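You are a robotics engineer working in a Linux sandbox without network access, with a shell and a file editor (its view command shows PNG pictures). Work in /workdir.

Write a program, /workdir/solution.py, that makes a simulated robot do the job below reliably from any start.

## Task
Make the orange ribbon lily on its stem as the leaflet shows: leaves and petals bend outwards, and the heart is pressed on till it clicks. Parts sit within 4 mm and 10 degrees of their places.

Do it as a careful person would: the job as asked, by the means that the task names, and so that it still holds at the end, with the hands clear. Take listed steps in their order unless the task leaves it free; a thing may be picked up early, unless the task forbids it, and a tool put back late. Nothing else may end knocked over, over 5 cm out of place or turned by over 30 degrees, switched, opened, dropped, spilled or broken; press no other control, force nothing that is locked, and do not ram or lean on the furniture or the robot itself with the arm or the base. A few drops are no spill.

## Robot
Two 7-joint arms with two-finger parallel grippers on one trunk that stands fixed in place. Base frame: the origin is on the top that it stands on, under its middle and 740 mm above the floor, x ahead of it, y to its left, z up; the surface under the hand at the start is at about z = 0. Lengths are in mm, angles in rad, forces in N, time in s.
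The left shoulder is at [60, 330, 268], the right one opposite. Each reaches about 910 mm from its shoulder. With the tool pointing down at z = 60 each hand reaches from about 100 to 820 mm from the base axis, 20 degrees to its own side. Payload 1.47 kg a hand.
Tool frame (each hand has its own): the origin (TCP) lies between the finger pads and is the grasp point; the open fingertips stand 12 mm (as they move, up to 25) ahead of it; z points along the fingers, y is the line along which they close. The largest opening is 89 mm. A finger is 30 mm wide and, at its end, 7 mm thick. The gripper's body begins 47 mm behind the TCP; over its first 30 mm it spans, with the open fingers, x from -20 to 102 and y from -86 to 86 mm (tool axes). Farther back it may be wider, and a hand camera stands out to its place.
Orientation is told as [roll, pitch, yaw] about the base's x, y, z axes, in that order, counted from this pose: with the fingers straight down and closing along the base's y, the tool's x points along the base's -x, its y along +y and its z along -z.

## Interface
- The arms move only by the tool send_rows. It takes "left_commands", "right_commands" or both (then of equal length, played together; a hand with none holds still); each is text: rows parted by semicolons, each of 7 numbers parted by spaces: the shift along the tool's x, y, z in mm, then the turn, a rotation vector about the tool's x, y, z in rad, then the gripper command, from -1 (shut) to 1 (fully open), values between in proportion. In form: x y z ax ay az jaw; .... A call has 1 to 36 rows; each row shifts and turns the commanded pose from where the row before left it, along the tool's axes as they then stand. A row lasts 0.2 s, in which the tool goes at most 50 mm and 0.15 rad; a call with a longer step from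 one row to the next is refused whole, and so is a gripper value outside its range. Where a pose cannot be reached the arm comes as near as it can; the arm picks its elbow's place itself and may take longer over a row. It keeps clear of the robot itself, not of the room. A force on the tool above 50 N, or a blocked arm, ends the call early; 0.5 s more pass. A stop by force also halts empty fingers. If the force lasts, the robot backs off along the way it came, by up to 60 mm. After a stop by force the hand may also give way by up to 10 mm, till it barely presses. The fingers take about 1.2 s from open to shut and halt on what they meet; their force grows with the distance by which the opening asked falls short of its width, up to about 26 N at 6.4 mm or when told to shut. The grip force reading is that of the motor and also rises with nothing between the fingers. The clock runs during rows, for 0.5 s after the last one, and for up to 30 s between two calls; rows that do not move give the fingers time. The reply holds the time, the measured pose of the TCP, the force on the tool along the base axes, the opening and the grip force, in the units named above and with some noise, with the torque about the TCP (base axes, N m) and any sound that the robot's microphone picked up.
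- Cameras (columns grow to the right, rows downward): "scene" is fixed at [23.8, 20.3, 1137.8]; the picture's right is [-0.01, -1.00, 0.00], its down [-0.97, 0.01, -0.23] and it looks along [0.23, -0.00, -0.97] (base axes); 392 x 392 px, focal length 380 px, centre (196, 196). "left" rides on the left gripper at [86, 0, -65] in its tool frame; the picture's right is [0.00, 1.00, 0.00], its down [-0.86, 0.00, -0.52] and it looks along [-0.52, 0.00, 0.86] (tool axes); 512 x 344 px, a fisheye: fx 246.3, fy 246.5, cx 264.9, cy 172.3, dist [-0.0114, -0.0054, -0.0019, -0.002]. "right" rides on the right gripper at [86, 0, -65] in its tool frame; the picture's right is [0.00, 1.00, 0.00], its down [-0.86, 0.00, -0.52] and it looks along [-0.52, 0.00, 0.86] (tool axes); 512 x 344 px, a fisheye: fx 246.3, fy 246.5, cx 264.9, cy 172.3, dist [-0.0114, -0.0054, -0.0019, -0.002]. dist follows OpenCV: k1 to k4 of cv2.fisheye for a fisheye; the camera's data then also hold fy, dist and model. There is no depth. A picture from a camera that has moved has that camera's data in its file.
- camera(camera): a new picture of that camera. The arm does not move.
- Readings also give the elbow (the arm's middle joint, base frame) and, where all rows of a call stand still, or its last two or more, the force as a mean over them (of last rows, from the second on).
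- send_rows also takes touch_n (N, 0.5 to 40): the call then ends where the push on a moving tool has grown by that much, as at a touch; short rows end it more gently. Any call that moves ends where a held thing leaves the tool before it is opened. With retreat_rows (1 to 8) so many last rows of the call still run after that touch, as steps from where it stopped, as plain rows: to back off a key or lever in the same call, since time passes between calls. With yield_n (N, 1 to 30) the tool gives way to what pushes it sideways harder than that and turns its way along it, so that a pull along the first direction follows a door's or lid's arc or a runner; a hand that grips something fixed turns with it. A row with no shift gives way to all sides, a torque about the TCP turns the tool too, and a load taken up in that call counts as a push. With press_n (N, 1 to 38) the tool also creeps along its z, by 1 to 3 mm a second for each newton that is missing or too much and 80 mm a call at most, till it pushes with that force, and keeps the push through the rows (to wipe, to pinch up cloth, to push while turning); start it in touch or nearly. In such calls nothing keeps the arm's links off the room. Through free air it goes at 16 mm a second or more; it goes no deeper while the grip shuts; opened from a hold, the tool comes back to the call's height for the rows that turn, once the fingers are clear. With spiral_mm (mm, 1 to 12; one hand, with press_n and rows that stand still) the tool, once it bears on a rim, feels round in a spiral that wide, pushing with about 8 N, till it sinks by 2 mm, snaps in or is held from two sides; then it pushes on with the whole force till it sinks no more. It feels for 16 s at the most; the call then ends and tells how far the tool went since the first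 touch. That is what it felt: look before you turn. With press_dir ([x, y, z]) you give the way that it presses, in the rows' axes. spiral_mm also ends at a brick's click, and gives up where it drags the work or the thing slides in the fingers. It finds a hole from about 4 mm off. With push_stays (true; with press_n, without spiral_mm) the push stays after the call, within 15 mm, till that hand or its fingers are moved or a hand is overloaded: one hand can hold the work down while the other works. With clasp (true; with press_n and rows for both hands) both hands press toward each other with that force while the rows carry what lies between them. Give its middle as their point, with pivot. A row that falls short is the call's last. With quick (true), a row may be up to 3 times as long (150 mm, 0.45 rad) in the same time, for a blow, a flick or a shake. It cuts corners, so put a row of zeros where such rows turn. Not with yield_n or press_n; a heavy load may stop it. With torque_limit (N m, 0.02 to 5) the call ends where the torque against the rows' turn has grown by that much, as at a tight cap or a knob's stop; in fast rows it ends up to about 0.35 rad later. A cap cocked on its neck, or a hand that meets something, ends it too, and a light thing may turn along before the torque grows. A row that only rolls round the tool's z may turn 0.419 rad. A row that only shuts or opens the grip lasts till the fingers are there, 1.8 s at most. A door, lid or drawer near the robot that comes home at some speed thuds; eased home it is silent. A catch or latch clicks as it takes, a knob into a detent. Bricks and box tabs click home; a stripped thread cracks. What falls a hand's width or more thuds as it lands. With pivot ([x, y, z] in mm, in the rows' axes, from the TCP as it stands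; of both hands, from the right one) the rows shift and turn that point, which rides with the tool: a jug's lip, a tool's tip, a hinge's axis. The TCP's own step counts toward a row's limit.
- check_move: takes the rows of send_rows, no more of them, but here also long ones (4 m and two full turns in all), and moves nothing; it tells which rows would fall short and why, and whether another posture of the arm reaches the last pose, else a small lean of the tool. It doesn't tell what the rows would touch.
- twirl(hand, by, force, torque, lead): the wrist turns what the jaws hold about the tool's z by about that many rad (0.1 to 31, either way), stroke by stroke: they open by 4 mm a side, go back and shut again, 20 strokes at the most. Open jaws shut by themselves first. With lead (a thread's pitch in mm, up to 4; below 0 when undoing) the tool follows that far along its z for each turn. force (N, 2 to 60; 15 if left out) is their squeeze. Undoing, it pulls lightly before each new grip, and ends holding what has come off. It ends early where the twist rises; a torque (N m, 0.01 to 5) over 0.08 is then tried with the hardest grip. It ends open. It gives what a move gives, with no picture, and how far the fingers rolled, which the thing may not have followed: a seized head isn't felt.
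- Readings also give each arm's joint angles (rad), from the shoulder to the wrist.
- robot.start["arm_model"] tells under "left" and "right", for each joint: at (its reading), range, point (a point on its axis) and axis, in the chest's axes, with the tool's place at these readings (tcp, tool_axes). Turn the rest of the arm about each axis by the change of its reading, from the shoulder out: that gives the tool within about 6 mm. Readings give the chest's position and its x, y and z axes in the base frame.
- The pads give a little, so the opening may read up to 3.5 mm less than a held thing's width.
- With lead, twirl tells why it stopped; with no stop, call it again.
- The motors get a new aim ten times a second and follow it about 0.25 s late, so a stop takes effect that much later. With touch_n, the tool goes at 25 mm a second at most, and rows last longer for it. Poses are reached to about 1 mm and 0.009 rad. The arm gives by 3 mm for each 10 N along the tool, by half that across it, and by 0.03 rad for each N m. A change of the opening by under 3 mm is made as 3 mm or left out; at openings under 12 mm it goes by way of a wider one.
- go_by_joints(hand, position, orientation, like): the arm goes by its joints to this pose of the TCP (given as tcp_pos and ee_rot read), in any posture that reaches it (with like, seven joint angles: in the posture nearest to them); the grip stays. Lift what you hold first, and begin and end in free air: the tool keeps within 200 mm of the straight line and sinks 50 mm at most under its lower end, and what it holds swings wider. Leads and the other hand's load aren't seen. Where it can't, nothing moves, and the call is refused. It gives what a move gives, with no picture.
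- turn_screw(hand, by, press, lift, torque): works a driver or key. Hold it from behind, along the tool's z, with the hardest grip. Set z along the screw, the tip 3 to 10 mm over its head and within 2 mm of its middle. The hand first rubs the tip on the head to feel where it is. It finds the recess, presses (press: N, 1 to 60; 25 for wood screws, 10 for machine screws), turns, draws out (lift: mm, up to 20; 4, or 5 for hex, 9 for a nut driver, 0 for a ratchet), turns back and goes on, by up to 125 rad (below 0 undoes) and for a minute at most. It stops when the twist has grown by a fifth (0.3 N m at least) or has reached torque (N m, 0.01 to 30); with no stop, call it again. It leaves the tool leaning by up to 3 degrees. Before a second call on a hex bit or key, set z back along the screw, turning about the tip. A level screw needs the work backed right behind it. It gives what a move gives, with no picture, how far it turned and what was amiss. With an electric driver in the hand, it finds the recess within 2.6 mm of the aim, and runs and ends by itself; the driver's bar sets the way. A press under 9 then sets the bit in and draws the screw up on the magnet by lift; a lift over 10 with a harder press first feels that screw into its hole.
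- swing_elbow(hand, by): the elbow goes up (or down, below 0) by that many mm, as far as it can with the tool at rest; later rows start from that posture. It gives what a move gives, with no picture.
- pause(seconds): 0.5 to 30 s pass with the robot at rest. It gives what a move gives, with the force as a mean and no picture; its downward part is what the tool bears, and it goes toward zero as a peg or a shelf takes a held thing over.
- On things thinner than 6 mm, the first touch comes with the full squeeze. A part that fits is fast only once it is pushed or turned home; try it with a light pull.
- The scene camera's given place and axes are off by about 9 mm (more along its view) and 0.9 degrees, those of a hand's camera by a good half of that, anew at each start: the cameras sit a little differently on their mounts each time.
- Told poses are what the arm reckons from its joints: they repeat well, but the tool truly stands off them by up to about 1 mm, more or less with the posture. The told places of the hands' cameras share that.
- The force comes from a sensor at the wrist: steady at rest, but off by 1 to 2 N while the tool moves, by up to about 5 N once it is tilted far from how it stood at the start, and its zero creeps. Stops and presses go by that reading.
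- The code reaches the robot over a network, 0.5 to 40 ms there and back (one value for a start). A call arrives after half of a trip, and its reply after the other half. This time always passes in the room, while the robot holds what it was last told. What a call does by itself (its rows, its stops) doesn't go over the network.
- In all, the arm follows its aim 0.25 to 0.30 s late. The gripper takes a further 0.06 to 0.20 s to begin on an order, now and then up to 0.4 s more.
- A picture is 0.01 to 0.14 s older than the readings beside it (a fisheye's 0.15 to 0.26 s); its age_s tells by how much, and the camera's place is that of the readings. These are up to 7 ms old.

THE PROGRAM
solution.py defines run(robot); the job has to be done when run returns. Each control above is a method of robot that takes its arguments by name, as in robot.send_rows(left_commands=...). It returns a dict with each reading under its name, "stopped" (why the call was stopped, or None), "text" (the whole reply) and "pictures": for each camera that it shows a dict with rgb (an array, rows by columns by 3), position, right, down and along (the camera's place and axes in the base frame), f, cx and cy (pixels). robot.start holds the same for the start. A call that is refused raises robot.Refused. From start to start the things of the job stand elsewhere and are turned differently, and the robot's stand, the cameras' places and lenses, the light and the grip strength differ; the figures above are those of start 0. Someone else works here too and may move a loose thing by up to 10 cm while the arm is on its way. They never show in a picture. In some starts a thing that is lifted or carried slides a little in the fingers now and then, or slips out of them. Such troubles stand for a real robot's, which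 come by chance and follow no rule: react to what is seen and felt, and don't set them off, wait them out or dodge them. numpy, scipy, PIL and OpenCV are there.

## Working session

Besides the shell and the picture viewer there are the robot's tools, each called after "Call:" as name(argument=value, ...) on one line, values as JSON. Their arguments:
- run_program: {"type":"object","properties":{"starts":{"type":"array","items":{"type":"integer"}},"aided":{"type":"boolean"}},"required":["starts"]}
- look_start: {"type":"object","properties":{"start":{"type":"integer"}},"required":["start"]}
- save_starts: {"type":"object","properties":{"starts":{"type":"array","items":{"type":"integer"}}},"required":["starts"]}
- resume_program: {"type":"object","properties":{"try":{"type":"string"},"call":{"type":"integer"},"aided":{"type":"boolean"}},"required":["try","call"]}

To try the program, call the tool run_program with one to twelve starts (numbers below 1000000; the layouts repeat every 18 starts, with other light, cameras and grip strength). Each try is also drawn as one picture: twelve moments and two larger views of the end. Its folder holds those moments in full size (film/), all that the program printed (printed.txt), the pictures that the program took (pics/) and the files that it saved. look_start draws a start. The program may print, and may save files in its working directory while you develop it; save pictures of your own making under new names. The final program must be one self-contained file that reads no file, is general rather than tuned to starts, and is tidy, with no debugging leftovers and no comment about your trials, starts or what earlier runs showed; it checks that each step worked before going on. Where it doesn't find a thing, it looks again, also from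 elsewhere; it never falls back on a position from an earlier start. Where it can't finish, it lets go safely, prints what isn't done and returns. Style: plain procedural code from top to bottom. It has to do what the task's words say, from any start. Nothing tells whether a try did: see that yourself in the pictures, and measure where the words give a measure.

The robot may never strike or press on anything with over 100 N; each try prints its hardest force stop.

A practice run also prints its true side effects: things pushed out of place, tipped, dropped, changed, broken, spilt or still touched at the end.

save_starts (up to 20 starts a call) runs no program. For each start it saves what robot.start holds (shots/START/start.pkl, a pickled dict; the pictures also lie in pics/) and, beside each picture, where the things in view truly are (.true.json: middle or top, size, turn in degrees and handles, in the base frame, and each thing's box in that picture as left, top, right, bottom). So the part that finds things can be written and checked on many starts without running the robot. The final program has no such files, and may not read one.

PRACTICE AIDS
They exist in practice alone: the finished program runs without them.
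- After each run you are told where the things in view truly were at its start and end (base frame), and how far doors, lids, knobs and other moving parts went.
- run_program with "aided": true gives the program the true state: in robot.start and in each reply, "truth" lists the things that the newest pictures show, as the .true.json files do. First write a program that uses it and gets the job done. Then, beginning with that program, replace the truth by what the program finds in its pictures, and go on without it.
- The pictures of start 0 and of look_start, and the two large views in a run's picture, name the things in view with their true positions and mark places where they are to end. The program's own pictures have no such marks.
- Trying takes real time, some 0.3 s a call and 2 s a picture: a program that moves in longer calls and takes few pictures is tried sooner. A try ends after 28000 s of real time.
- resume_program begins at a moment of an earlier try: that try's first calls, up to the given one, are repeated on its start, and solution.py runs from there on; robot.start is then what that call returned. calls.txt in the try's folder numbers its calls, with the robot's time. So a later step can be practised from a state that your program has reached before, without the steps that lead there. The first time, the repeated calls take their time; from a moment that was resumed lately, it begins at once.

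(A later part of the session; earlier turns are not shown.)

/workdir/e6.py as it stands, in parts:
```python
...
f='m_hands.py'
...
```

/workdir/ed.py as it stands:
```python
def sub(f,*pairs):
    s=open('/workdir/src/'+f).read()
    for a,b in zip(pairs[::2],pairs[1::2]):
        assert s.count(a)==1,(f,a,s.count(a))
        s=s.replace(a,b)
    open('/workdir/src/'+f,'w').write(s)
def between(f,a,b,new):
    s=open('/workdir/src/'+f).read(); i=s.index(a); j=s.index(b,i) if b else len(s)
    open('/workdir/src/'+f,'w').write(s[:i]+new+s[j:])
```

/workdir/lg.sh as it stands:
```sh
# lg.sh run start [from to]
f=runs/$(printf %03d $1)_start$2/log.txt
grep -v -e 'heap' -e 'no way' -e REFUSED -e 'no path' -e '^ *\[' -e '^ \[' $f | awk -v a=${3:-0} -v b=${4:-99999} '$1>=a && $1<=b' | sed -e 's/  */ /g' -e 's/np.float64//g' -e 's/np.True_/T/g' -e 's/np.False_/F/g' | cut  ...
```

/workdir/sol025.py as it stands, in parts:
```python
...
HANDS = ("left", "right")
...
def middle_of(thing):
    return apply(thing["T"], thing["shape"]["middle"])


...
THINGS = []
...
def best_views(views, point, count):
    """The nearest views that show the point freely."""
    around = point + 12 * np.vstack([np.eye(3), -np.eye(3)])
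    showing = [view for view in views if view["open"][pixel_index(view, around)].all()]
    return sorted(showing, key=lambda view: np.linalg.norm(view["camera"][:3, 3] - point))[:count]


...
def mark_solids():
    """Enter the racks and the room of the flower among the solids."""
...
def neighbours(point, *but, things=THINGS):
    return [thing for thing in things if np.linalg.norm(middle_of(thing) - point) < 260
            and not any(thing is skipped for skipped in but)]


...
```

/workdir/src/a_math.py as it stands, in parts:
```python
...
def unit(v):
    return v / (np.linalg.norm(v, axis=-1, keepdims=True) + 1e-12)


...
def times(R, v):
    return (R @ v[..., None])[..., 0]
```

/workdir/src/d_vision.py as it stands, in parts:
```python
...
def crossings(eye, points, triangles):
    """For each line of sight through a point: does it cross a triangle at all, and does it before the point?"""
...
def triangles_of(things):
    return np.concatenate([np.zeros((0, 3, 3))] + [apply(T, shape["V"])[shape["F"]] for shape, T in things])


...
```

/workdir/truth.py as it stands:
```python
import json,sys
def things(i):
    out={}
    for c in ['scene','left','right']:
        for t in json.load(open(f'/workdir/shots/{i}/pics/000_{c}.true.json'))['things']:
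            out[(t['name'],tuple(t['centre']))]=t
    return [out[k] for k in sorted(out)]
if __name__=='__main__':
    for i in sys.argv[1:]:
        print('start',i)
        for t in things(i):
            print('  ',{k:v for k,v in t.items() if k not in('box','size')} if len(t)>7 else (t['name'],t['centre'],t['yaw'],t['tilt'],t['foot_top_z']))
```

Call:
run_program(starts=[19,20,21,22,24,25,26,27,29,30,31,32])

```text
start 19: the program did not end by itself; ended at 128 s after 76 calls; force stops 0; side effects: none; picture: runs/025_start19/film.png
truly, at the start (base frame, mm): flower pot middle [319.0, -30.0, 86.0], turned 66.0 degrees; long satin leaf middle [294.0, -159.0, 2.0], turned 37.0 degrees; long satin leaf middle [427.0, -271.0, 41.0], turned 0.0 degrees; short satin leaf middle [417.0, -329.0, 25.0], turned 0.0 degrees; short satin leaf middle [382.0, -530.0, 3.0], turned 85.0 degrees; large petal ring middle [348.0, 138.0, 21.0], turned -47.0 degrees; wide satin petal middle [169.0, 42.0, 1.0], turned -64.0 degrees; wide satin petal middle [347.0, 240.0, 30.0], turned 0.0 degrees; wide satin petal middle [562.0, 270.0, 1.0], turned 78.0 degrees; wide satin petal middle [293.0, 419.0, 1.0], turned 104.0 degrees; wide satin petal middle [111.0, 138.0, 1.0], turned 170.0 degrees; wide satin petal middle [419.0, 132.0, 8.0], turned 135.0 degrees; small petal ring middle [257.0, 332.0, 21.0], turned -180.0 degrees; upright satin petal middle [200.0, -342.0, 9.0], turned -121.0 degrees; upright satin petal middle [323.0, -271.0, 38.0], turned 0.0 degrees; upright satin petal middle [323.0, -329.0, 38.0], turned 0.0 degrees
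truly, at the end (base frame, mm): flower pot middle [319.0, -30.0, 86.0], turned 66.0 degrees; long satin leaf middle [294.0, -159.0, 2.0], turned 37.0 degrees; long satin leaf middle [427.0, -271.0, 41.0], turned 0.0 degrees; short satin leaf middle [417.0, -329.0, 25.0], turned 0.0 degrees; short satin leaf middle [382.0, -530.0, 3.0], turned 85.0 degrees; large petal ring middle [348.0, 138.0, 21.0], turned -47.0 degrees; wide satin petal middle [169.0, 42.0, 1.0], turned -64.0 degrees; wide satin petal middle [347.0, 240.0, 30.0], turned 0.0 degrees; wide satin petal middle [562.0, 270.0, 1.0], turned 78.0 degrees; wide satin petal middle [293.0, 419.0, 1.0], turned 104.0 degrees; wide satin petal middle [111.0, 138.0, 1.0], turned 170.0 degrees; wide satin petal middle [419.0, 132.0, 8.0], turned 135.0 degrees; small petal ring middle [257.0, 332.0, 21.0], turned -180.0 degrees; upright satin petal middle [200.0, -342.0, 9.0], turned -121.0 degrees; upright satin petal middle [323.0, -271.0, 38.0], turned 0.0 degrees; upright satin petal middle [323.0, -329.0, 38.0], turned 0.0 degrees

start 20: the program ran to its end; ended at 2547 s after 1501 calls; force stops 0; side effects: none; picture: runs/025_start20/film.png
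truly, at the start (base frame, mm): flower pot middle [341.0, 96.0, 86.0], turned -89.0 degrees; long satin leaf middle [182.0, -164.0, 2.0], turned -29.0 degrees; long satin leaf middle [400.0, -102.0, 41.0], turned 3.0 degrees; short satin leaf middle [392.0, -161.0, 25.0], turned 3.0 degrees; short satin leaf middle [388.0, -335.0, 3.0], turned 22.0 degrees; large petal ring middle [339.0, 542.0, 7.0], turned 48.0 degrees; wide satin petal middle [465.0, 343.0, 8.0], turned 156.0 degrees; wide satin petal middle [347.0, 390.0, 30.0], turned 0.0 degrees; wide satin petal middle [453.0, 188.0, 1.0], turned -99.0 degrees; wide satin petal middle [118.0, 477.0, 1.0], turned -148.0 degrees; wide satin petal middle [226.0, 217.0, 1.0], turned 141.0 degrees; wide satin petal middle [596.0, 354.0, 1.0], turned -18.0 degrees; small petal ring middle [232.0, 382.0, 21.0], turned -84.0 degrees; upright satin petal middle [464.0, -172.0, 9.0], turned 165.0 degrees; upright satin petal middle [295.0, -107.0, 38.0], turned 3.0 degrees; upright satin petal middle [298.0, -165.0, 38.0], turned 3.0 degrees
truly, at the end (base frame, mm): flower pot middle [341.0, 96.0, 86.0], turned -89.0 degrees; long satin leaf middle [344.0, 44.0, 80.0], turned -88.0 degrees; long satin leaf middle [340.0, 148.0, 80.0], turned 91.0 degrees; short satin leaf middle [370.0, 97.0, 96.0], turned 1.0 degrees; short satin leaf middle [312.0, 96.0, 96.0], turned -179.0 degrees; large petal ring middle [347.0, 75.0, 106.0], turned -35.0 degrees; wide satin petal middle [232.0, 0.0, 23.0], turned -28.0 degrees; wide satin petal middle [299.0, 26.0, 17.0], turned 142.0 degrees; wide satin petal middle [304.0, 170.0, 33.0], turned 43.0 degrees; wide satin petal middle [245.0, 26.0, 17.0], turned -179.0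 degrees; wide satin petal middle [299.0, 189.0, 17.0], turned -87.0 degrees; small petal ring middle [140.0, 21.0, 7.0], turned -83.0 degrees; upright satin petal middle [458.0, -160.0, 2.0], turned 178.0 degrees; upright satin petal middle [264.0, -99.0, 38.0], turned 9.0 degrees; upright satin petal middle [273.0, -156.0, 38.0], turned 9.0 degrees; upright satin petal middle [454.0, -54.0, 2.0], turned 44.0 degrees
Not done: wide petal, upright petal, upright petal, upright petal, upright petal, heart, press the heart home, check the flower
refused 18 of 426 home 11 rounds 26 calls 1483 real 3152

start 21: the program did not end by itself; ended at 2087 s after 1261 calls; force stops 0; side effects: lily inner3 is still touched; picture: runs/025_start21/film.png
truly, at the start (base frame, mm): flower pot middle [376.0, 28.0, 86.0], turned -93.0 degrees; long satin leaf middle [280.0, -390.0, 2.0], turned 19.0 degrees; long satin leaf middle [427.0, -171.0, 41.0], turned 0.0 degrees; short satin leaf middle [417.0, -229.0, 25.0], turned 0.0 degrees; short satin leaf middle [487.0, -16.0, 3.0], turned 97.0 degrees; large petal ring middle [424.0, 488.0, 14.0], turned 133.0 degrees; wide satin petal middle [262.0, 464.0, 8.0], turned -88.0 degrees; wide satin petal middle [307.0, 367.0, 29.0], turned -8.0 degrees; wide satin petal middle [278.0, 175.0, 1.0], turned 8.0 degrees; wide satin petal middle [462.0, 380.0, 8.0], turned 162.0 degrees; wide satin petal middle [408.0, 266.0, 9.0], turned 170.0 degrees; wide satin petal middle [232.0, 5.0, 1.0], turned 152.0 degrees; small petal ring middle [285.0, 271.0, 21.0], turned 166.0 degrees; upright satin petal middle [191.0, -268.0, 8.0], turned -22.0 degrees; upright satin petal middle [323.0, -171.0, 38.0], turned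 0.0 degrees; upright satin petal middle [323.0, -229.0, 38.0], turned 0.0 degrees
truly, at the end (base frame, mm): flower pot middle [376.0, 28.0, 86.0], turned -93.0 degrees; long satin leaf middle [378.0, 80.0, 80.0], turned 87.0 degrees; long satin leaf middle [373.0, -24.0, 80.0], turned -93.0 degrees; short satin leaf middle [405.0, 27.0, 96.0], turned -3.0 degrees; short satin leaf middle [346.0, 30.0, 96.0], turned 177.0 degrees; large petal ring middle [376.0, 28.0, 142.0], turned -34.0 degrees; wide satin petal middle [379.0, 74.0, 163.0], turned 86.0 degrees; wide satin petal middle [417.0, 48.0, 163.0], turned 26.0 degrees; wide satin petal middle [413.0, 2.0, 163.0], turned -34.0 degrees; wide satin petal middle [338.0, 54.0, 163.0], turned 146.0 degrees; wide satin petal middle [334.0, 9.0, 163.0], turned -154.0 degrees; wide satin petal middle [372.0, -17.0, 163.0], turned -94.0 degrees; small petal ring middle [375.0, 28.0, 155.0], turned -4.0 degrees; upright satin petal middle [323.0, -171.0, 38.0], turned 0.0 degrees; upright satin petal middle [323.0, -229.0, 38.0], turned 0.0 degrees; upright satin petal middle [398.0, 45.0, 210.0], turned 42.0 degrees

start 22: the program ran to its end; ended at 1093 s after 586 calls; force stops 0; side effects: none; picture: runs/025_start22/film.png
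truly, at the start (base frame, mm): flower pot middle [335.0, 201.0, 86.0], turned 160.0 degrees; long satin leaf middle [154.0, -222.0, 2.0], turned -140.0 degrees; long satin leaf middle [427.0, -21.0, 41.0], turned 0.0 degrees; short satin leaf middle [417.0, -79.0, 25.0], turned 0.0 degrees; short satin leaf middle [505.0, -74.0, 3.0], turned -44.0 degrees; large petal ring middle [343.0, 627.0, 13.0], turned -73.0 degrees; wide satin petal middle [354.0, 713.0, 1.0], turned -170.0 degrees; wide satin petal middle [348.0, 490.0, 29.0], turned 0.0 degrees; wide satin petal middle [106.0, 626.0, 1.0], turned 78.0 degrees; wide satin petal middle [237.0, 408.0, 9.0], turned -25.0 degrees; wide satin petal middle [481.0, 556.0, 8.0], turned -125.0 degrees; wide satin petal middle [439.0, 316.0, 1.0], turned -151.0 degrees; small petal ring middle [215.0, 348.0, 7.0], turned -171.0 degrees; upright satin petal middle [498.0, -42.0, 9.0], turned 178.0 degrees; upright satin petal middle [323.0, -21.0, 38.0], turned 0.0 degrees; upright satin petal middle [323.0, -79.0, 38.0], turned 0.0 degrees
truly, at the end (base frame, mm): flower pot middle [335.0, 201.0, 86.0], turned 160.0 degrees; long satin leaf middle [384.0, 183.0, 80.0], turned -20.0 degrees; long satin leaf middle [286.0, 218.0, 80.0], turned 160.0 degrees; short satin leaf middle [345.0, 228.0, 96.0], turned 70.0 degrees; short satin leaf middle [505.0, -74.0, 3.0], turned -45.0 degrees; large petal ring middle [343.0, 627.0, 13.0], turned -73.0 degrees; wide satin petal middle [354.0, 713.0, 1.0], turned -170.0 degrees; wide satin petal middle [348.0, 490.0, 29.0], turned 0.0 degrees; wide satin petal middle [106.0, 626.0, 1.0], turned 78.0 degrees; wide satin petal middle [237.0, 408.0, 9.0], turned -25.0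 degrees; wide satin petal middle [481.0, 556.0, 8.0], turned -125.0 degrees; wide satin petal middle [439.0, 316.0, 1.0], turned -151.0 degrees; small petal ring middle [215.0, 348.0, 7.0], turned -171.0 degrees; upright satin petal middle [501.0, -39.0, 2.0], turned 167.0 degrees; upright satin petal middle [323.0, -21.0, 38.0], turned 0.0 degrees; upright satin petal middle [323.0, -79.0, 38.0], turned 0.0 degrees
Not done: short leaf, large ring, small ring, wide petal, wide petal, wide petal, wide petal, wide petal, wide petal, upright petal, upright petal, upright petal, upright petal, heart, press the heart home, check the flower
refused 1 of 154 home 3 rounds 18 calls 585 real 1437

start 24: the program ran to its end; ended at 3455 s after 1998 calls; force stops 1, the hardest at 50 N; side effects: none; picture: runs/025_start24/film.png
truly, at the start (base frame, mm): flower pot middle [335.0, -131.0, 86.0], turned -70.0 degrees; long satin leaf middle [493.0, -388.0, 2.0], turned 138.0 degrees; long satin leaf middle [427.0, -321.0, 41.0], turned 0.0 degrees; short satin leaf middle [417.0, -379.0, 25.0], turned 0.0 degrees; short satin leaf middle [253.0, -495.0, 3.0], turned 39.0 degrees; large petal ring middle [212.0, 182.0, 15.0], turned 137.0 degrees; wide satin petal middle [474.0, 360.0, 1.0], turned 85.0 degrees; wide satin petal middle [347.0, 190.0, 29.0], turned 0.0 degrees; wide satin petal middle [171.0, 273.0, 1.0], turned 16.0 degrees; wide satin petal middle [479.0, 193.0, 8.0], turned 116.0 degrees; wide satin petal middle [302.0, 20.0, 1.0], turned -36.0 degrees; wide satin petal middle [609.0, 200.0, 1.0], turned 3.0 degrees; small petal ring middle [153.0, 26.0, 7.0], turned 79.0 degrees; upright satin petal middle [473.0, -167.0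, 2.0], turned 111.0 degrees; upright satin petal middle [323.0, -321.0, 38.0], turned 0.0 degrees; upright satin petal middle [323.0, -379.0, 38.0], turned 0.0 degrees
truly, at the end (base frame, mm): flower pot middle [334.0, -91.0, 86.0], turned -76.0 degrees; long satin leaf middle [322.0, -40.0, 80.0], turned 104.0 degrees; long satin leaf middle [346.0, -142.0, 80.0], turned -76.0 degrees; short satin leaf middle [306.0, -99.0, 96.0], turned -166.0 degrees; large petal ring middle [334.0, -91.0, 142.0], turned -128.0 degrees; wide satin petal middle [289.0, -85.0, 164.0], turned 172.0 degrees; wide satin petal middle [363.0, -56.0, 163.0], turned 52.0 degrees; wide satin petal middle [305.0, -126.0, 164.0], turned -128.0 degrees; wide satin petal middle [379.0, -97.0, 163.0], turned -9.0 degrees; wide satin petal middle [317.0, -49.0, 163.0], turned 111.0 degrees; wide satin petal middle [350.0, -134.0, 164.0], turned -68.0 degrees; small petal ring middle [334.0, -91.0, 155.0], turned 9.0 degrees; upright satin petal middle [351.0, -80.0, 180.0], turned 89.0 degrees; upright satin petal middle [539.0, -530.0, 2.0], turned 88.0 degrees; upright satin petal middle [159.0, -2.0, 2.0], turned -91.0 degrees; upright satin petal middle [350.0, -108.0, 186.0], turned -36.0 degrees
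Not done: upright petal, upright petal, upright petal, heart, press the heart home, check the flower
refused 23 of 623 home 13 rounds 27 calls 1975 real 3978

start 25: the program did not end by itself; ended at 2803 s after 1658 calls; force stops 0; side effects: lily inner1 is still touched; picture: runs/025_start25/film.png
truly, at the start (base frame, mm): flower pot middle [369.0, 116.0, 86.0], turned -91.0 degrees; long satin leaf middle [191.0, -107.0, 2.0], turned 123.0 degrees; long satin leaf middle [421.0, -123.0, 41.0], turned 1.0 degrees; short satin leaf middle [411.0, -181.0, 25.0], turned 1.0 degrees; short satin leaf middle [420.0, -301.0, 1.0], turned -53.0 degrees; large petal ring middle [348.0, 305.0, 21.0], turned -53.0 degrees; wide satin petal middle [462.0, 511.0, 8.0], turned -26.0 degrees; wide satin petal middle [363.0, 398.0, 30.0], turned 1.0 degrees; wide satin petal middle [170.0, 240.0, 1.0], turned 72.0 degrees; wide satin petal middle [382.0, 234.0, 1.0], turned 139.0 degrees; wide satin petal middle [318.0, 514.0, 8.0], turned -149.0 degrees; wide satin petal middle [184.0, 462.0, 1.0], turned 137.0 degrees; small petal ring middle [246.0, 248.0, 7.0], turned -27.0 degrees; upright satin petal middle [158.0, -253.0, 2.0], turned 103.0 degrees; upright satin petal middle [316.0, -124.0, 38.0], turned 1.0 degrees; upright satin petal middle [317.0, -182.0, 38.0], turned 1.0 degrees
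truly, at the end (base frame, mm): flower pot middle [307.0, 91.0, 86.0], turned -92.0 degrees; long satin leaf middle [308.0, 143.0, 80.0], turned 88.0 degrees; long satin leaf middle [306.0, 39.0, 80.0], turned -92.0 degrees; short satin leaf middle [336.0, 90.0, 96.0], turned -2.0 degrees; short satin leaf middle [278.0, 92.0, 96.0], turned 178.0 degrees; large petal ring middle [307.0, 91.0, 142.0], turned -150.0 degrees; wide satin petal middle [346.0, 114.0, 163.0], turned 30.0 degrees; wide satin petal middle [267.0, 114.0, 163.0], turned 150.0 degrees; wide satin petal middle [307.0, 46.0, 163.0], turned -90.0 degrees; wide satin petal middle [306.0, 137.0, 163.0], turned 90.0 degrees; wide satin petal middle [346.0, 68.0, 163.0], turned -30.0 degrees; wide satin petal middle [267.0, 69.0, 163.0], turned -150.0 degrees; small petal ring middle [307.0, 91.0, 155.0], turned -90.0 degrees; upright satin petal middle [323.0, 107.0, 185.0], turned 45.0 degrees; upright satin petal middle [277.0, 85.0, 367.0], turned 175.0 degrees; upright satin petal middle [538.0, -331.0, 8.0], turned 81.0 degrees

start 26: the program ran to its end; ended at 4097 s after 2217 calls; force stops 1, the hardest at 50 N; side effects: none; picture: runs/025_start26/film.png
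truly, at the start (base frame, mm): flower pot middle [322.0, 122.0, 86.0], turned 87.0 degrees; long satin leaf middle [250.0, 12.0, 2.0], turned -67.0 degrees; long satin leaf middle [409.0, -154.0, 41.0], turned -1.0 degrees; short satin leaf middle [397.0, -212.0, 25.0], turned -1.0 degrees; short satin leaf middle [426.0, -391.0, 3.0], turned 89.0 degrees; large petal ring middle [472.0, 147.0, 7.0], turned 4.0 degrees; wide satin petal middle [227.0, 495.0, 1.0], turned 111.0 degrees; wide satin petal middle [331.0, 326.0, 30.0], turned -2.0 degrees; wide satin petal middle [193.0, 348.0, 1.0], turned 102.0 degrees; wide satin petal middle [505.0, 447.0, 3.0], turned 81.0 degrees; wide satin petal middle [391.0, -1.0, 1.0], turned -116.0 degrees; wide satin petal middle [322.0, 553.0, 1.0], turned 67.0 degrees; small petal ring middle [222.0, 195.0, 14.0], turned -3.0 degrees; upright satin petal middle [498.0, -40.0, 2.0], turned 41.0 degrees; upright satin petal middle [304.0, -152.0, 38.0], turned -1.0 degrees; upright satin petal middle [303.0, -210.0, 38.0], turned -1.0 degrees
truly, at the end (base frame, mm): flower pot middle [291.0, 144.0, 86.0], turned 25.0 degrees; long satin leaf middle [243.0, 122.0, 80.0], turned -155.0 degrees; long satin leaf middle [338.0, 165.0, 80.0], turned 25.0 degrees; short satin leaf middle [303.0, 118.0, 96.0], turned -65.0 degrees; short satin leaf middle [277.0, 170.0, 96.0], turned 115.0 degrees; large petal ring middle [291.0, 144.0, 142.0], turned -155.0 degrees; wide satin petal middle [250.0, 124.0, 163.0], turned -155.0 degrees; wide satin petal middle [327.0, 117.0, 163.0], turned -35.0 degrees; wide satin petal middle [332.0, 164.0, 163.0], turned 25.0 degrees; wide satin petal middle [254.0, 171.0, 163.0], turned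 145.0 degrees; wide satin petal middle [294.0, 189.0, 163.0], turned 85.0 degrees; wide satin petal middle [286.0, 99.0, 163.0], turned -95.0 degrees; small petal ring middle [291.0, 144.0, 155.0], turned -156.0 degrees; upright satin petal middle [438.0, 35.0, 8.0], turned 97.0 degrees; upright satin petal middle [269.0, 152.0, 185.0], turned 159.0 degrees; fringed heart middle [349.0, -389.0, 9.0], turned 38.0 degrees
enough
refused 21 of 725 home 12 rounds 28 calls 2196 real 4499

start 27: the program ran to its end; ended at 4568 s after 2441 calls; force stops 0; side effects: none; picture: runs/025_start27/film.png
truly, at the start (base frame, mm): flower pot middle [350.0, 77.0, 86.0], turned 32.0 degrees; long satin leaf middle [509.0, -203.0, 2.0], turned 111.0 degrees; long satin leaf middle [427.0, -121.0, 41.0], turned 0.0 degrees; short satin leaf middle [417.0, -179.0, 25.0], turned 0.0 degrees; short satin leaf middle [177.0, -173.0, 3.0], turned -3.0 degrees; large petal ring middle [467.0, 527.0, 13.0], turned -59.0 degrees; wide satin petal middle [389.0, 560.0, 1.0], turned -12.0 degrees; wide satin petal middle [347.0, 390.0, 29.0], turned 0.0 degrees; wide satin petal middle [469.0, 247.0, 1.0], turned 40.0 degrees; wide satin petal middle [183.0, 541.0, 1.0], turned 146.0 degrees; wide satin petal middle [497.0, 439.0, 3.0], turned 119.0 degrees; wide satin petal middle [432.0, 315.0, 29.0], turned 0.0 degrees; small petal ring middle [195.0, 307.0, 7.0], turned -96.0 degrees; upright satin petal middle [354.0, 203.0, 2.0], turned 137.0 degrees; upright satin petal middle [323.0, -121.0, 38.0], turned 0.0 degrees; upright satin petal middle [323.0, -179.0, 38.0], turned 0.0 degrees
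truly, at the end (base frame, mm): flower pot middle [345.0, 75.0, 86.0], turned 39.0 degrees; long satin leaf middle [386.0, 107.0, 80.0], turned 40.0 degrees; long satin leaf middle [306.0, 40.0, 80.0], turned -141.0 degrees; short satin leaf middle [364.0, 52.0, 96.0], turned -51.0 degrees; large petal ring middle [345.0, 75.0, 142.0], turned -20.0 degrees; wide satin petal middle [302.0, 90.0, 163.0], turned 160.0 degrees; wide satin petal middle [311.0, 45.0, 163.0], turned -140.0 degrees; wide satin petal middle [380.0, 103.0, 163.0], turned 40.0 degrees; wide satin petal middle [387.0, 58.0, 163.0], turned -20.0 degrees; wide satin petal middle [338.0, 120.0, 163.0], turned 100.0 degrees; upright satin petal middle [368.0, 72.0, 185.0], turned -5.0 degrees; upright satin petal middle [443.0, -441.0, 2.0], turned 0.0 degrees; upright satin petal middle [343.0, 52.0, 185.0], turned -95.0 degrees; upright satin petal middle [322.0, 75.0, 185.0], turned 175.0 degrees; fringed heart middle [178.0, -74.0, 9.0], turned 146.0 degrees; shipping label middle [215.0, -600.0, 75.0], turned -90.0 degrees
Not done: upright petal, heart, press the heart home, check the flower
refused 38 of 863 home 15 rounds 30 calls 2403 real 5517

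start 29: the program ran to its end; ended at 4145 s after 2147 calls; force stops 3, the hardest at 65 N; side effects: none; picture: runs/025_start29/film.png
truly, at the start (base frame, mm): flower pot middle [316.0, 151.0, 86.0], turned 170.0 degrees; long satin leaf middle [439.0, 6.0, 2.0], turned -152.0 degrees; long satin leaf middle [417.0, -133.0, 41.0], turned 1.0 degrees; short satin leaf middle [407.0, -192.0, 25.0], turned 1.0 degrees; short satin leaf middle [510.0, -275.0, 3.0], turned 70.0 degrees; large petal ring middle [219.0, 410.0, 18.0], turned -160.0 degrees; wide satin petal middle [271.0, 528.0, 8.0], turned -65.0 degrees; wide satin petal middle [347.0, 410.0, 29.0], turned 0.0 degrees; wide satin petal middle [442.0, 250.0, 1.0], turned 161.0 degrees; wide satin petal middle [472.0, 405.0, 8.0], turned -164.0 degrees; wide satin petal middle [625.0, 477.0, 1.0], turned 110.0 degrees; wide satin petal middle [433.0, 335.0, 29.0], turned 0.0 degrees; small petal ring middle [188.0, 275.0, 7.0], turned -97.0 degrees; upright satin petal middle [149.0, 52.0, 2.0], turned 1.0 degrees; upright satin petal middle [312.0, -135.0, 38.0], turned 1.0 degrees; upright satin petal middle [313.0, -193.0, 38.0], turned 1.0 degrees
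truly, at the end (base frame, mm): flower pot middle [273.0, 179.0, 86.0], turned 132.0 degrees; long satin leaf middle [310.0, 141.0, 80.0], turned -48.0 degrees; long satin leaf middle [240.0, 219.0, 80.0], turned 132.0 degrees; short satin leaf middle [295.0, 198.0, 96.0], turned 42.0 degrees; short satin leaf middle [252.0, 159.0, 96.0], turned -138.0 degrees; large petal ring middle [273.0, 179.0, 142.0], turned -111.0 degrees; wide satin petal middle [318.0, 186.0, 163.0], turned 9.0 degrees; wide satin petal middle [303.0, 144.0, 163.0], turned -51.0 degrees; wide satin petal middle [244.0, 213.0, 163.0], turned 129.0 degrees; wide satin petal middle [257.0, 136.0, 163.0], turned -111.0 degrees; wide satin petal middle [228.0, 172.0, 163.0], turned -171.0 degrees; wide satin petal middle [289.0, 221.0, 163.0], turned 69.0 degrees; small petal ring middle [273.0, 179.0, 155.0], turned -45.0 degrees; upright satin petal middle [273.0, 156.0, 185.0], turned -90.0 degrees; upright satin petal middle [461.0, -460.0, 2.0], turned 0.0 degrees; upright satin petal middle [180.0, 158.0, 2.0], turned -1.0 degrees
Not done: upright petal, upright petal, heart, press the heart home, check the flower
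refused 67 of 790 home 14 rounds 28 calls 2080 real 5567

start 30: the program ran to its end; ended at 3926 s after 2273 calls; force stops 0; side effects: none; picture: runs/025_start30/film.png
truly, at the start (base frame, mm): flower pot middle [317.0, 91.0, 86.0], turned -32.0 degrees; long satin leaf middle [393.0, -303.0, 2.0], turned 59.0 degrees; long satin leaf middle [425.0, -139.0, 41.0], turned 0.0 degrees; short satin leaf middle [415.0, -197.0, 25.0], turned 0.0 degrees; short satin leaf middle [506.0, -228.0, 3.0], turned -46.0 degrees; large petal ring middle [239.0, 325.0, 21.0], turned 161.0 degrees; wide satin petal middle [158.0, 491.0, 1.0], turned -1.0 degrees; wide satin petal middle [347.0, 390.0, 30.0], turned 0.0 degrees; wide satin petal middle [452.0, 221.0, 1.0], turned 4.0 degrees; wide satin petal middle [324.0, 217.0, 1.0], turned -134.0 degrees; wide satin petal middle [181.0, 260.0, 1.0], turned -176.0 degrees; wide satin petal middle [462.0, 546.0, 1.0], turned -155.0 degrees; small petal ring middle [159.0, 203.0, 7.0], turned 78.0 degrees; upright satin petal middle [441.0, 1.0, 2.0], turned 4.0 degrees; upright satin petal middle [320.0, -139.0, 38.0], turned 0.0 degrees; upright satin petal middle [320.0, -197.0, 38.0], turned 0.0 degrees
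truly, at the end (base frame, mm): flower pot middle [412.0, 37.0, 67.0], turned -163.0 degrees; long satin leaf middle [361.0, 27.0, 71.0], turned -166.0 degrees; long satin leaf middle [460.0, 57.0, 58.0], turned 20.0 degrees; short satin leaf middle [418.0, 30.0, 96.0], turned 57.0 degrees; short satin leaf middle [413.0, 21.0, 41.0], turned -123.0 degrees; large petal ring middle [429.0, -16.0, 77.0], turned 17.0 degrees; wide satin petal middle [479.0, -24.0, 71.0], turned 20.0 degrees; wide satin petal middle [462.0, -27.0, 113.0], turned 21.0 degrees; wide satin petal middle [457.0, -46.0, 39.0], turned 11.0 degrees; wide satin petal middle [412.0, -49.0, 42.0], turned -163.0 degrees; wide satin petal middle [419.0, -40.0, 119.0], turned -169.0 degrees; wide satin petal middle [393.0, -50.0, 83.0], turned -165.0 degrees; small petal ring middle [127.0, 514.0, 14.0], turned 82.0 degrees; upright satin petal middle [156.0, 489.0, 12.0], turned -98.0 degrees; upright satin petal middle [159.0, 177.0, 2.0], turned -90.0 degrees; upright satin petal middle [161.0, 530.0, 12.0], turned 82.0 degrees
Not done: upright petal, upright petal, upright petal, heart, press the heart home, check the flower
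refused 20 of 700 home 13 rounds 28 calls 2253 real 4318

start 31: the program did not end by itself; ended at 2538 s after 1551 calls; force stops 0; side effects: lily inner2 is still touched; picture: runs/025_start31/film.png
truly, at the start (base frame, mm): flower pot middle [324.0, -83.0, 86.0], turned -79.0 degrees; long satin leaf middle [77.0, -138.0, 2.0], turned 15.0 degrees; long satin leaf middle [421.0, -329.0, 41.0], turned 1.0 degrees; short satin leaf middle [412.0, -387.0, 25.0], turned 1.0 degrees; short satin leaf middle [512.0, -507.0, 3.0], turned 33.0 degrees; large petal ring middle [337.0, 86.0, 7.0], turned 173.0 degrees; wide satin petal middle [462.0, 320.0, 8.0], turned -156.0 degrees; wide satin petal middle [322.0, 228.0, 30.0], turned -8.0 degrees; wide satin petal middle [572.0, 187.0, 1.0], turned -69.0 degrees; wide satin petal middle [241.0, 49.0, 1.0], turned 39.0 degrees; wide satin petal middle [471.0, -15.0, 1.0], turned -41.0 degrees; wide satin petal middle [313.0, 340.0, 8.0], turned -131.0 degrees; small petal ring middle [237.0, 375.0, 7.0], turned 98.0 degrees; upright satin petal middle [353.0, -516.0, 2.0], turned -22.0 degrees; upright satin petal middle [317.0, -330.0, 38.0], turned 1.0 degrees; upright satin petal middle [317.0, -388.0, 38.0], turned 1.0 degrees
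truly, at the end (base frame, mm): flower pot middle [324.0, -83.0, 86.0], turned -79.0 degrees; long satin leaf middle [314.0, -32.0, 80.0], turned 101.0 degrees; long satin leaf middle [333.0, -135.0, 80.0], turned -79.0 degrees; short satin leaf middle [295.0, -89.0, 96.0], turned -169.0 degrees; short satin leaf middle [352.0, -78.0, 96.0], turned 11.0 degrees; large petal ring middle [324.0, -83.0, 142.0], turned 159.0 degrees; wide satin petal middle [359.0, -54.0, 163.0], turned 39.0 degrees; wide satin petal middle [288.0, -111.0, 163.0], turned -141.0 degrees; wide satin petal middle [366.0, -100.0, 163.0], turned -21.0 degrees; wide satin petal middle [331.0, -128.0, 163.0], turned -81.0 degrees; wide satin petal middle [317.0, -38.0, 163.0], turned 99.0 degrees; wide satin petal middle [282.0, -66.0, 163.0], turned 159.0 degrees; small petal ring middle [324.0, -83.0, 155.0], turned 99.0 degrees; upright satin petal middle [337.0, -65.0, 185.0], turned 54.0 degrees; upright satin petal middle [317.0, -330.0, 38.0], turned 1.0 degrees; upright satin petal middle [298.0, -64.0, 277.0], turned 146.0 degrees

start 32: the program ran to its end; ended at 3640 s after 2030 calls; force stops 0; side effects: none; picture: runs/025_start32/film.png
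truly, at the start (base frame, mm): flower pot middle [320.0, 20.0, 86.0], turned -90.0 degrees; long satin leaf middle [197.0, -66.0, 2.0], turned -120.0 degrees; long satin leaf middle [427.0, -221.0, 41.0], turned 0.0 degrees; short satin leaf middle [417.0, -279.0, 25.0], turned 0.0 degrees; short satin leaf middle [360.0, -448.0, 3.0], turned 93.0 degrees; large petal ring middle [448.0, 178.0, 21.0], turned -140.0 degrees; wide satin petal middle [172.0, 200.0, 1.0], turned -15.0 degrees; wide satin petal middle [347.0, 290.0, 30.0], turned 0.0 degrees; wide satin petal middle [362.0, 457.0, 1.0], turned 159.0 degrees; wide satin petal middle [289.0, 147.0, 8.0], turned 70.0 degrees; wide satin petal middle [201.0, 103.0, 1.0], turned -15.0 degrees; wide satin petal middle [201.0, 337.0, 1.0], turned 73.0 degrees; small petal ring middle [251.0, 436.0, 7.0], turned 151.0 degrees; upright satin petal middle [89.0, -202.0, 2.0], turned 48.0 degrees; upright satin petal middle [323.0, -221.0, 38.0], turned 0.0 degrees; upright satin petal middle [323.0, -279.0, 38.0], turned 0.0 degrees
truly, at the end (base frame, mm): flower pot middle [317.0, 21.0, 86.0], turned -94.0 degrees; long satin leaf middle [321.0, 73.0, 80.0], turned 87.0 degrees; long satin leaf middle [315.0, -31.0, 80.0], turned -94.0 degrees; short satin leaf middle [288.0, 23.0, 96.0], turned 176.0 degrees; short satin leaf middle [346.0, 19.0, 96.0], turned -4.0 degrees; large petal ring middle [317.0, 21.0, 142.0], turned 140.0 degrees; wide satin petal middle [326.0, 66.0, 163.0], turned 80.0 degrees; wide satin petal middle [360.0, 38.0, 163.0], turned 20.0 degrees; wide satin petal middle [310.0, -24.0, 163.0], turned -100.0 degrees; wide satin petal middle [274.0, 5.0, 163.0], turned -160.0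 degrees; wide satin petal middle [353.0, -8.0, 163.0], turned -40.0 degrees; wide satin petal middle [283.0, 51.0, 163.0], turned 140.0 degrees; small petal ring middle [317.0, 21.0, 155.0], turned 170.0 degrees; upright satin petal middle [205.0, 498.0, 8.0], turned -2.0 degrees; upright satin petal middle [304.0, 40.0, 185.0], turned 125.0 degrees; upright satin petal middle [262.0, -482.0, 8.0], turned -2.0 degrees
enough
refused 31 of 637 home 13 rounds 29 calls 1999 real 4233
```

```bash
cd /workdir; for s in 19 21 25 31; do echo == $s; ls runs/025_start$s | head -20 | tr '\n' ' '; cat runs/025_start$s/printed.txt | tail -5; tail -n 2 runs/025_start$s/log.txt | cut -c1-200; tail -n 2 runs/025_start$s/calls.txt | cut -c1-200; done; free -m; nproc; cat /sys/fs/cgroup/memory.max /sys/fs/cgroup/memory.events 2>/dev/null; df -h /workdir | tail -1; du -sh runs
```

```text
== 19
calls.txt film film.png pics printed.txt solution.py 75 128.0 s send_rows
76 128.1 s camera
== 21
calls.txt cp film film.png log.txt pics printed.txt shots solution.py  1226  2612    REFUSED go_by_joints it found no way there; nothing moved
 1231  2620    still there flower 0.8 [321. 397.] [-0.42  2.25  0.7 ]
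1240 2086.5 s camera
1241 2086.6 s camera
== 25
calls.txt cp film film.png log.txt pics printed.txt shots solution.py  1632  3480    holding right 23.5 True 2.6
 1635  3489    no path right [ 0.69 -0.07  0.47  1.64 -0.18  1.5  -1.87] [ 1.1  -0.22  0.22  1.53 -0.27  1.7  -2.09] (array([39.34, 29.43]), array([261.78, 262.96]))
1638 2802.8 s check_move
1639 2802.8 s camera
== 31
calls.txt cp film film.png log.txt pics printed.txt shots solution.py  1511  2980    still there flower 0.12 [ 210. 1710.] [ 0.29 -0.14  0.37]
 1513  2984    REFUSED go_by_joints it found no way there; nothing moved
1532 2538.3 s send_rows
1533 2538.3 s camera
               total        used        free      shared  buff/cache   available
Mem:            3984         371        2822          13        1026        3613
Swap:              0           0           0
2
/dev/vda        252G  8.2G   74G  10% /
6.5G	runstail: cannot open 'runs/025_start19/log.txt' for reading: No such file or directory
```

```bash
cd /workdir; dmesg 2>/dev/null | tail -5; sed -n 40,60p dev.py; cat > m1.py <<'EOF'
from dev import *
import tracemalloc,resource
def peak(name,f,*a,**k):
    tracemalloc.reset_peak(); t=time.time(); r=f(*a,**k); c,p=tracemalloc.get_traced_memory(); print(name,'now',c>>20,'peak',p>>20,'rss',resource.getrusage(0).ru_maxrss>>10,round(time.time()-t,1),flush=True); return r
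tracemalloc.start()
V=peak('views',survey_views,1); spots=peak('cal',calibrate,V)
for h in HANDS: peak('fing',find_fingers,h,[v for v in V if v['hand']==h])
pot=peak('pot',find_pot,V); racks=peak('racks',find_racks,V); THINGS.extend([pot,*racks]); peak('furn',find_furniture,V,spots); mark_solids()
peak('parts',find_loose_parts,V,70)
peak('grasps',build_grasps)
p=next(t for t in THINGS if t['kind']=='upright petal'); c=middle_of(p)
peak('stray',identify,best_views(V,c,3),c,[p['kind']],neighbours(c,p),25)
p=next(t for t in THINGS if t['kind']=='long leaf')
peak('plan',plan_pick,p,HANDS)
EOF
OMP_NUM_THREADS=1 OPENBLAS_NUM_THREADS=1 python m1.py
```

```text
    if not os.path.exists(f):
        T=[find_pot(V)]+find_racks(V); pickle.dump([(t['kind'],t['T']) for t in T],open(f,'wb'))
    THINGS.extend(thing_at(*t) for t in pickle.load(open(f,'rb')))
    level=np.mean([t['T'][2,3] for t in THINGS])
    for h in HANDS: STATE[h]['shift']=STATE[h]['shift']-level*Z
    for t in THINGS: t['T'][2,3]-=level
    for v in V: settle(v)
    find_furniture(V,spots-level*Z)
    return V
NAME={'long':'long leaf','shor':'short leaf','larg':'large ring','smal':'small ring','wide':'wide petal','upri':'upright petal','flow':'pot'}
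def compare(i):
    bad=[]
    for t in truth(i):
        k=NAME.get(t['name'][:4],'heart'); c=[p for p in THINGS if p['kind']==k]
        if not c: bad.append(('missing',k,t['centre'])); continue
        p=min(c,key=lambda p:np.linalg.norm(middle_of(p)-t['centre'])); R=p['T'][:3,:3]
        d=np.linalg.norm(middle_of(p)-t['centre']); tilt=np.degrees(np.arccos(R[2,2])); yaw=np.degrees(np.arctan2(R[1,0],R[0,0])); per=360 if k in BLADES else {'pot':180,'large ring':60,'small ring':90}.get(k,.1)
        dy=(yaw-t['yaw']-45*(k=='small ring')+per/2)%per-per/2
        if d>4 or abs(tilt-t['tilt'])>5 or abs(dy)>5: bad.append((k,t['centre'],round(d,1).item(),t['tilt'],round(tilt),round(dy),round(p.get('support',1),2)))
    return bad
def world(i):
views now 136 peak 162 rss 285 1.8
cal now 137 peak 199 rss 373 4.2
fing now 137 peak 152 rss 373 0.6
fing now 137 peak 152 rss 373 0.6
pot now 137 peak 168 rss 373 1.4
racks now 137 peak 235 rss 383 2.4
furn now 137 peak 148 rss 383 0.1
parts now 137 peak 233 rss 383 48.5
grasps now 142 peak 571 rss 733 4.0
stray now 142 peak 495 rss 733 2.2
plan now 142 peak 155 rss 733 1.0
```

```bash
cd /workdir; python - <<'EOF'
from ed import *
between('d_vision.py','def crossings(','def triangles_of(','''def crossings(eye, points, triangles):
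    """For each line of sight through a point: does it cross a triangle at all, and does it before the point?"""
    result = np.zeros((2, len(points)), bool)
    if not len(triangles) or not len(points):
        return result
    sights, corners = unit(points - eye), triangles - eye
    middles = unit(unit(corners).sum(1))
    spans = np.arccos(np.clip(times(unit(corners), middles).min(1), -1, 1))
    planes = np.cross(corners, np.roll(corners, -1, 1))
    planes /= np.sum(planes[:, 0] * corners[:, 2], 1)[:, None, None] + 1e-9
    for rows in np.array_split(cKDTree(sights).indices, len(points) // 100 + 1):
        P, axis = points[rows] - eye, unit(sights[rows].mean(0))
        cone = np.arccos(np.clip((sights[rows] @ axis).min(), -1, 1))
        near = planes[np.arccos(np.clip(middles @ axis, -1, 1)) < cone + spans + 1e-3]
        u, v, w = (P @ near[:, k].T for k in range(3))
        crossed = (u > 0) & (v > 0) & (w > 0)
        before = u + v + w > 1 + 0.8 / np.linalg.norm(P, axis=1)[:, None]
        result[:, rows] = crossed.any(1), (crossed & before).any(1)
    return result


''')
EOF
grep -n "def times" -A4 src/a_math.py; cat sv.py | head -30; for s in 24 26; do echo == $s; sh lg.sh 25 $s 0 9999 175 | awk '/PART upright/{p=1} p' | grep -v -e 'at grasp' -e above -e ' rack' -e released -e 'before rel' -e 'still there upright' | head -60; done
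```

```text
72:def times(R, v):
73-    return (R @ v[..., None])[..., 0]
from dev import *
def load(f):
    views,things,standing,centre=pickle.load(open(f,'rb'))
    if not SHAPES: build_shapes()
    for v in views:
        v['rgb']=v['rgb'].astype(np.float32); v['paint']=paints(v['rgb'])
        rows,columns=np.indices(v['rgb'].shape[:2]); col=(v['paint'][...,RED]>.5)|(v['paint'][...,GREEN]>.9)
        v['open']=inside_picture(v,np.dstack([columns,rows]))&(col|~silhouette(v,v['cover'],2))
    for t in things+standing: t['shape']=SHAPES[t['kind']]
    return views,things,standing,centre
def draw2(view,things,size,scale,centre,standing=(),gamma=.7):
    c=project(view,np.array(centre,float))
    M=np.array([[1/scale,0,c[0]-size],[0,1/scale,c[1]-size]])
    im=cv2.warpAffine(255*(view['rgb']/255)**gamma,M,(int(2*size*scale),)*2,flags=cv2.INTER_CUBIC|cv2.WARP_INVERSE_MAP).clip(0,255).astype(np.uint8)[:,:,::-1].copy()
    for t in things:
        cover=np.concatenate([view['cover'],triangles_of([(s['shape'],s['T']) for s in list(things)+list(standing) if s is not t])])
        pts,n,pa,_=outline(t["shape"],t["T"],view,cover,[],2.5)
        if not len(pts): continue
        px=project(view,apply(t['T'],pts)); o,tr=find_edges(view,px-EDGE_BIAS*n*(pa>0)[:,None],n,pa,1.5); ok=(np.abs(o)<.8)&(tr>.1)
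        for u,k in zip((px-c+size)*scale,ok): cv2.circle(im,tuple(np.round(u*8).astype(int)),6,(255,255,0) if k else (255,0,255),-1,cv2.LINE_AA,3)
    return im
def find(spec):
    r,n=spec.split(':'); a,b=r.split('/')
    return sorted(glob.glob(f'/workdir/runs/{int(a):03d}_start{b}/shots/{int(n.rstrip("mr")):05d}_{n[-1] if n[-1] in "mr" else ""}*.pkl'))[0]
if __name__=='__main__':
    size=float(sys.argv[1]); px=int(sys.argv[2]); rows=[]
    for spec in sys.argv[3:]:
        views,things,standing,centre=load(find(spec)); centre=middle_of(things[0]) if centre is None else centre
        ims=[cv2.resize(draw2(v,things,size,px/2/size,centre,standing),(px,px)) for v in views[:3]]
        rows+=ims+[ims[0]*0]*(3-len(ims))
== 24
 1159 2164 PART upright petal [ 176.3 -262.08 3.01] 0
 1184 2237 refit upright petal 0.86 [0.85 2.26] [ 176.34 -261.74 2.32]
 1184 2250 plan ('right', False, (9.9), (6.4), array([ 0., -0., -1.]))
 1203 2295 gripped [ 0.2 -0.01 -0.04] 6.4 6.4 27.1
 1206 2299 holding right 6.4 False False
 1225 2373 refit upright petal 0.74 [1.85 5.09] [428.9 98.97 160.48]
 1225 2394 take over 6.4 ((3.9), (24.5), array([ 0.25, -0.65, -0.71]))
 1232 2407 holding right 4.0 True None
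 1250 2457 refit upright petal 0.74 [ 0.95 53.39] [434.15 151.98 165.57]
 1250 2471 take over 4.0 ((5.2), (23.3), array([ 0.75, -0.12, -0.66]))
 1263 2491 gripped [ 0.07 -0.36 0.3 ] 24.0 23.3 28.1
 1265 2495 holding left 24.0 True 3.7
 1275 2509 still there flower 0.63 [ 815. 1291.] [-0.3 -0.46 0.55]
 1286 2533 register 3 0.62 [ 0.59 0.28 -0.17] 0.6
 1286 2533 held 0.77 [-0.16 -0.96 0.92] 2.1
 1286 2533 measure 3 0.75 0.56 part [-0.05 0.09 0.06] 0.1 seat [-0.4 -0.23 0.45] 0.4
 1305 2572 feel 0 0 0 15 0.2 0.1 13.0 0.0 0.0 0.0|0.3 0.7 0.5 -0.0 0.1 1.9|0.3 0.7 0.5 -0.4 0.6 4.0
 1309 2581 register 2 0.42 [-0.51 -0.19 0.14] 0.4
 1309 2581 occupant upright petal 0.73 106 True [-0.57 0.05 0.81] [0.23 3.79 2.48]
 1309 2581 PART upright petal [ 474.11 -166.85 3.29] 0
 1327 2613 refit upright petal 0.92 [0.43 2.32] [ 474.03 -166.51 2.9 ]
 1327 2627 plan ('right', False, (11.3), (11.6), array([-0.09, -0.15, -0.98]))
 1341 2650 touched 0.5 [-0.85 -1.06 4.31]
 1343 2652 gripped [-2.55 -4.93 9.17] 8.4 11.6 27.6
 1344 2653 lifting 6 [ 0.19 -1.73 3.01]
 1346 2655 holding right 5.2 False False
 1362 2711 refit upright petal 0.84 [ 6.04 36.14] [442.35 80.7 128.44]
 1362 2716 take over 5.2 ((7.0), (21.2), array([-0.27, -0.86, -0.44]))
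 1376 2738 gripped [-0.08 0. -0.25] 21.6 21.2 27.8
 1378 2740 holding left 21.6 True 2.4
 1387 2752 still there flower 0.59 [ 826. 1395.] [ 0.33 -0.41 0.85]
 1397 2774 register 3 0.47 [-0.34 0.43 0.37] 0.8
 1397 2774 held 0.86 [-0.42 0.69 0.52] 2.7
 1397 2775 measure 3 0.85 0.58 part [ 0.25 0.13 -0.06] 0.3 seat [-0.07 -0.72 -0.09] 1.0
 1415 2808 feel 0 0 0 15 -0.1 0.1 12.2 -0.0 -0.1 0.1|0.4 0.3 9.0 0.7 -0.2 1.5|0.4 0.3 3.5 0.3 -0.9 0.3|0.5 0.5 2.4 0.3 -0.9 0.7|0.6 0.5 0.9 0.4 -0.7 2.3|0.4 0.6 0.9 1.9 -1.4 4
 1419 2814 register 2 0.48 [ 0.35 -0.07 1.09] 0.8
 1419 2814 occupant upright petal 0.58 125 False [-0.05 0.53 0.79] [-0.47 1.03 2.64]
 1433 2831 register 3 0.35 [-0.11 0.31 2.92] 0.2
 1433 2831 occupant upright petal 0.43 171 False [0.33 0.71 0.48] [ 0.38 0.05 -0.38]
 1433 2831 PART upright petal [ 325.33 -320.8 37.63] slot 0
 1445 2849 refit upright petal 0.84 [1.65 1.24] [ 322.85 -320.28 38.78]
 1445 2857 plan ('right', True, (5.5), (21.2), array([ 0.15, -0.01, -0.99]))
 1457 2867 gripped [-0.32 0.13 0.05] 22.4 21.2 28.1
 1460 2870 holding right 22.4 True 2.1
 1469 2880 still there flower 0.38 [ 424. 1110.] [1.92 1.62 5.02]
 1489 2912 register 4 0.43 [-0.24 1.51 3.11] 0.8
 1489 2912 holding right 22.4 True 3.4
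 1495 2921 still there flower 0.24 [ 244. 1031.] [0.73 1.46 1.63]
 1516 2961 register 4 0.27 [-0.87 0.23 1.43] 1.3
 1516 2964 follow ((0.67), array([ 0.48, -0.78, -5.28]), (2.2757072217117558))
 1516 2964 holding right 22.0 True None
 1538 3001 refit upright petal 0.85 [2.49 1.73] [368.05 139.26 109.14]
 1538 3002 take over 22.0 None
 1538 3002 holding right 22.0 True 7.8
 1546 3016 still there flower 0.13 [131. 982.] [ 0.62 0.68 -0.61]
 1565 3046 register 4 0.2 [-0.1 0.38 0.44] 0.3
 1565 3049 follow ((0.64), array([0.29, 0.12, 0.23]), (0.5147550612089383))
 1565 3049 holding right 22.0 True None
 1579 3069 laid down [ 539.59 -536.96 20.63]
 1581 3071 PART upright petal [ 323.19 -378.95 37.58] slot 0
== 26
 1479 2982 PART upright petal [ 85.31 -66.53 2.76] 0
 1503 3031 refit upright petal 0.77 [0.82 1.02] [ 85.05 -66.17 1.93]
 1503 3044 plan ('right', False, (15.2), (13.6), array([-0.42, 0.05, -0.91]))
 1515 3056 gripped [-0.35 0.42 1.19] 4.3 13.6 26.2
 1518 3059 holding right 4.3 False False
 1541 3137 refit upright petal 0.87 [ 2.4 13.66] [ 185.57 -100.06 140.63]
 1541 3137 take over 4.3 None
 1541 3137 holding right 4.3 True None
 1563 3184 refit upright petal 0.81 [1.04 1.06] [176.44 -51.56 140.98]
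 1563 3185 take over 4.3 None
 1563 3185 holding right 4.3 True None
 1581 3214 refit upright petal 0.65 [0.84 1.07] [176.71 -51.61 140.79]
 1581 3214 take over 4.3 None
 1581 3214 holding right 4.3 True None
 1594 3239 laid down [ 519.19 -535.68 13.17]
 1596 3241 PART upright petal [498.82 -40.04 2.76] 0
 1609 3267 refit upright petal 0.92 [0.91 0.53] [498.38 -40.65 2.44]
 1609 3280 plan ('right', False, (9.9), (8.8), array([ 0.17, 0. , -0.98]))
 1619 3290 touched 0 [-1.11 -0.02 2.24]
 1621 3293 gripped [-0.02 -0.03 -0.09] 6.3 8.8 26.9
 1624 3296 holding right 5.9 False False
 1642 3346 refit upright petal 0.5 [ 3.65 17.84] [444.71 -71.8 145.24]
 1642 3346 holding right 5.9 False False
 1644 3366 STOPPED send_rows stopped in row 5 (right hand): the held thing left the tool; the commanded pose is now the measured one
 1644 3366 SOUND ['heard: thud']
 1644 3366 SLIPPED OUT upright petal [444.66 -12.73 216.13]
 1648 3371 PART upright petal [ 298.7 -152.9 37.4] slot 0
 1661 3417 refit upright petal 0.85 [2.41 0.34] [ 303.85 -152.12 38.39]
 1661 3431 plan ('right', True, (3.8), (24.5), array([-0.63, 0.01, -0.77]))
 1672 3442 gripped [ 0.28 -0.14 0.14] 24.4 24.5 27.4
 1675 3446 holding right 24.4 True 2.2
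 1681 3455 still there flower 0.68 [ 945. 1387.] [-0.54 -0.31 0.33]
 1692 3479 register 3 0.65 [-0.12 0.2 0.93] 0.2
 1692 3479 held 0.84 [-1.63 -0.19 5.52] 3.3
 1692 3480 measure 3 0.92 0.72 part [0.17 0.12 0.3 ] 1.1 seat [-0.27 0.15 0.05] 0.8
 1710 3502 feel 0 0 0 16 -0.2 -0.1 12.9 0.2 0.1 0.0|-0.2 -0.2 0.3 0.3 0.2 1.6|-0.2 -0.2 0.3 -0.2 0.0 2.8
 1714 3601 register 2 0.63 [0.69 0.96 1.58] 0.3
 1714 3601 occupant upright petal 0.83 157 False [-0.66 -0.07 0.93] [ 0.11 2.29 -0.83]
 1729 3626 register 3 0.44 [-0.7 1.57 3.96] 0.1
 1729 3627 occupant upright petal 0.49 236 False [0.26 0.3 1.85] [0.3 1.25 0.05]
 1729 3627 PART upright petal [ 301.03 -210.75 37.34] slot 0
 1741 3651 refit upright petal 0.91 [2.46 0.73] [ 303.15 -209.55 37.08]
 1741 3656 plan ('right', True, (4.5), (24.5), array([ 0.35, -0.01, -0.94]))
 1753 3669 gripped [ 0.07 -0.01 0.57] 24.4 24.5 28.3
 1756 3672 holding right 24.4 True 3.0
 1766 3686 still there flower 0.15 [ 149. 1015.] [-2.25 1.09 1.26]
 1787 3729 register 4 0.33 [-0.43 -1.22 0.03] 0.3
 1787 3733 follow ((0.73), array([ 0.01, -2.26, -6.86]), (0.4564534599555503))
 1787 3733 holding right 24.4 True 4.8
 1795 3744 still there flower 0.1 [ 89. 887.] [ 0.02 -0.32 -0.08]
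 1815 3781 register 4 0.26 [-0.14 0.13 -0.07] 0.9
 1815 3784 follow ((0.64), array([-0.07, 0.22, -0.18]), (6.9235885516126165))
 1815 3784 holding right 24.4 True None
 1836 3842 refit upright petal 0.85 [6.4 3.92] [ 366.86 -159.44 129.03]
 1836 3843 take over 24.4 None
 1836 3843 holding right 24.4 True None
 1847 3863 laid down [ 222.46 -440.27 17.04]
 1849 3865 PART upright petal [307.66 109.11 184.15] 1
 1862 3905 refit upright petal 0.56 [2.83 5.22] [306.29 106.93 186.09]
 1862 3905 STOCK
```

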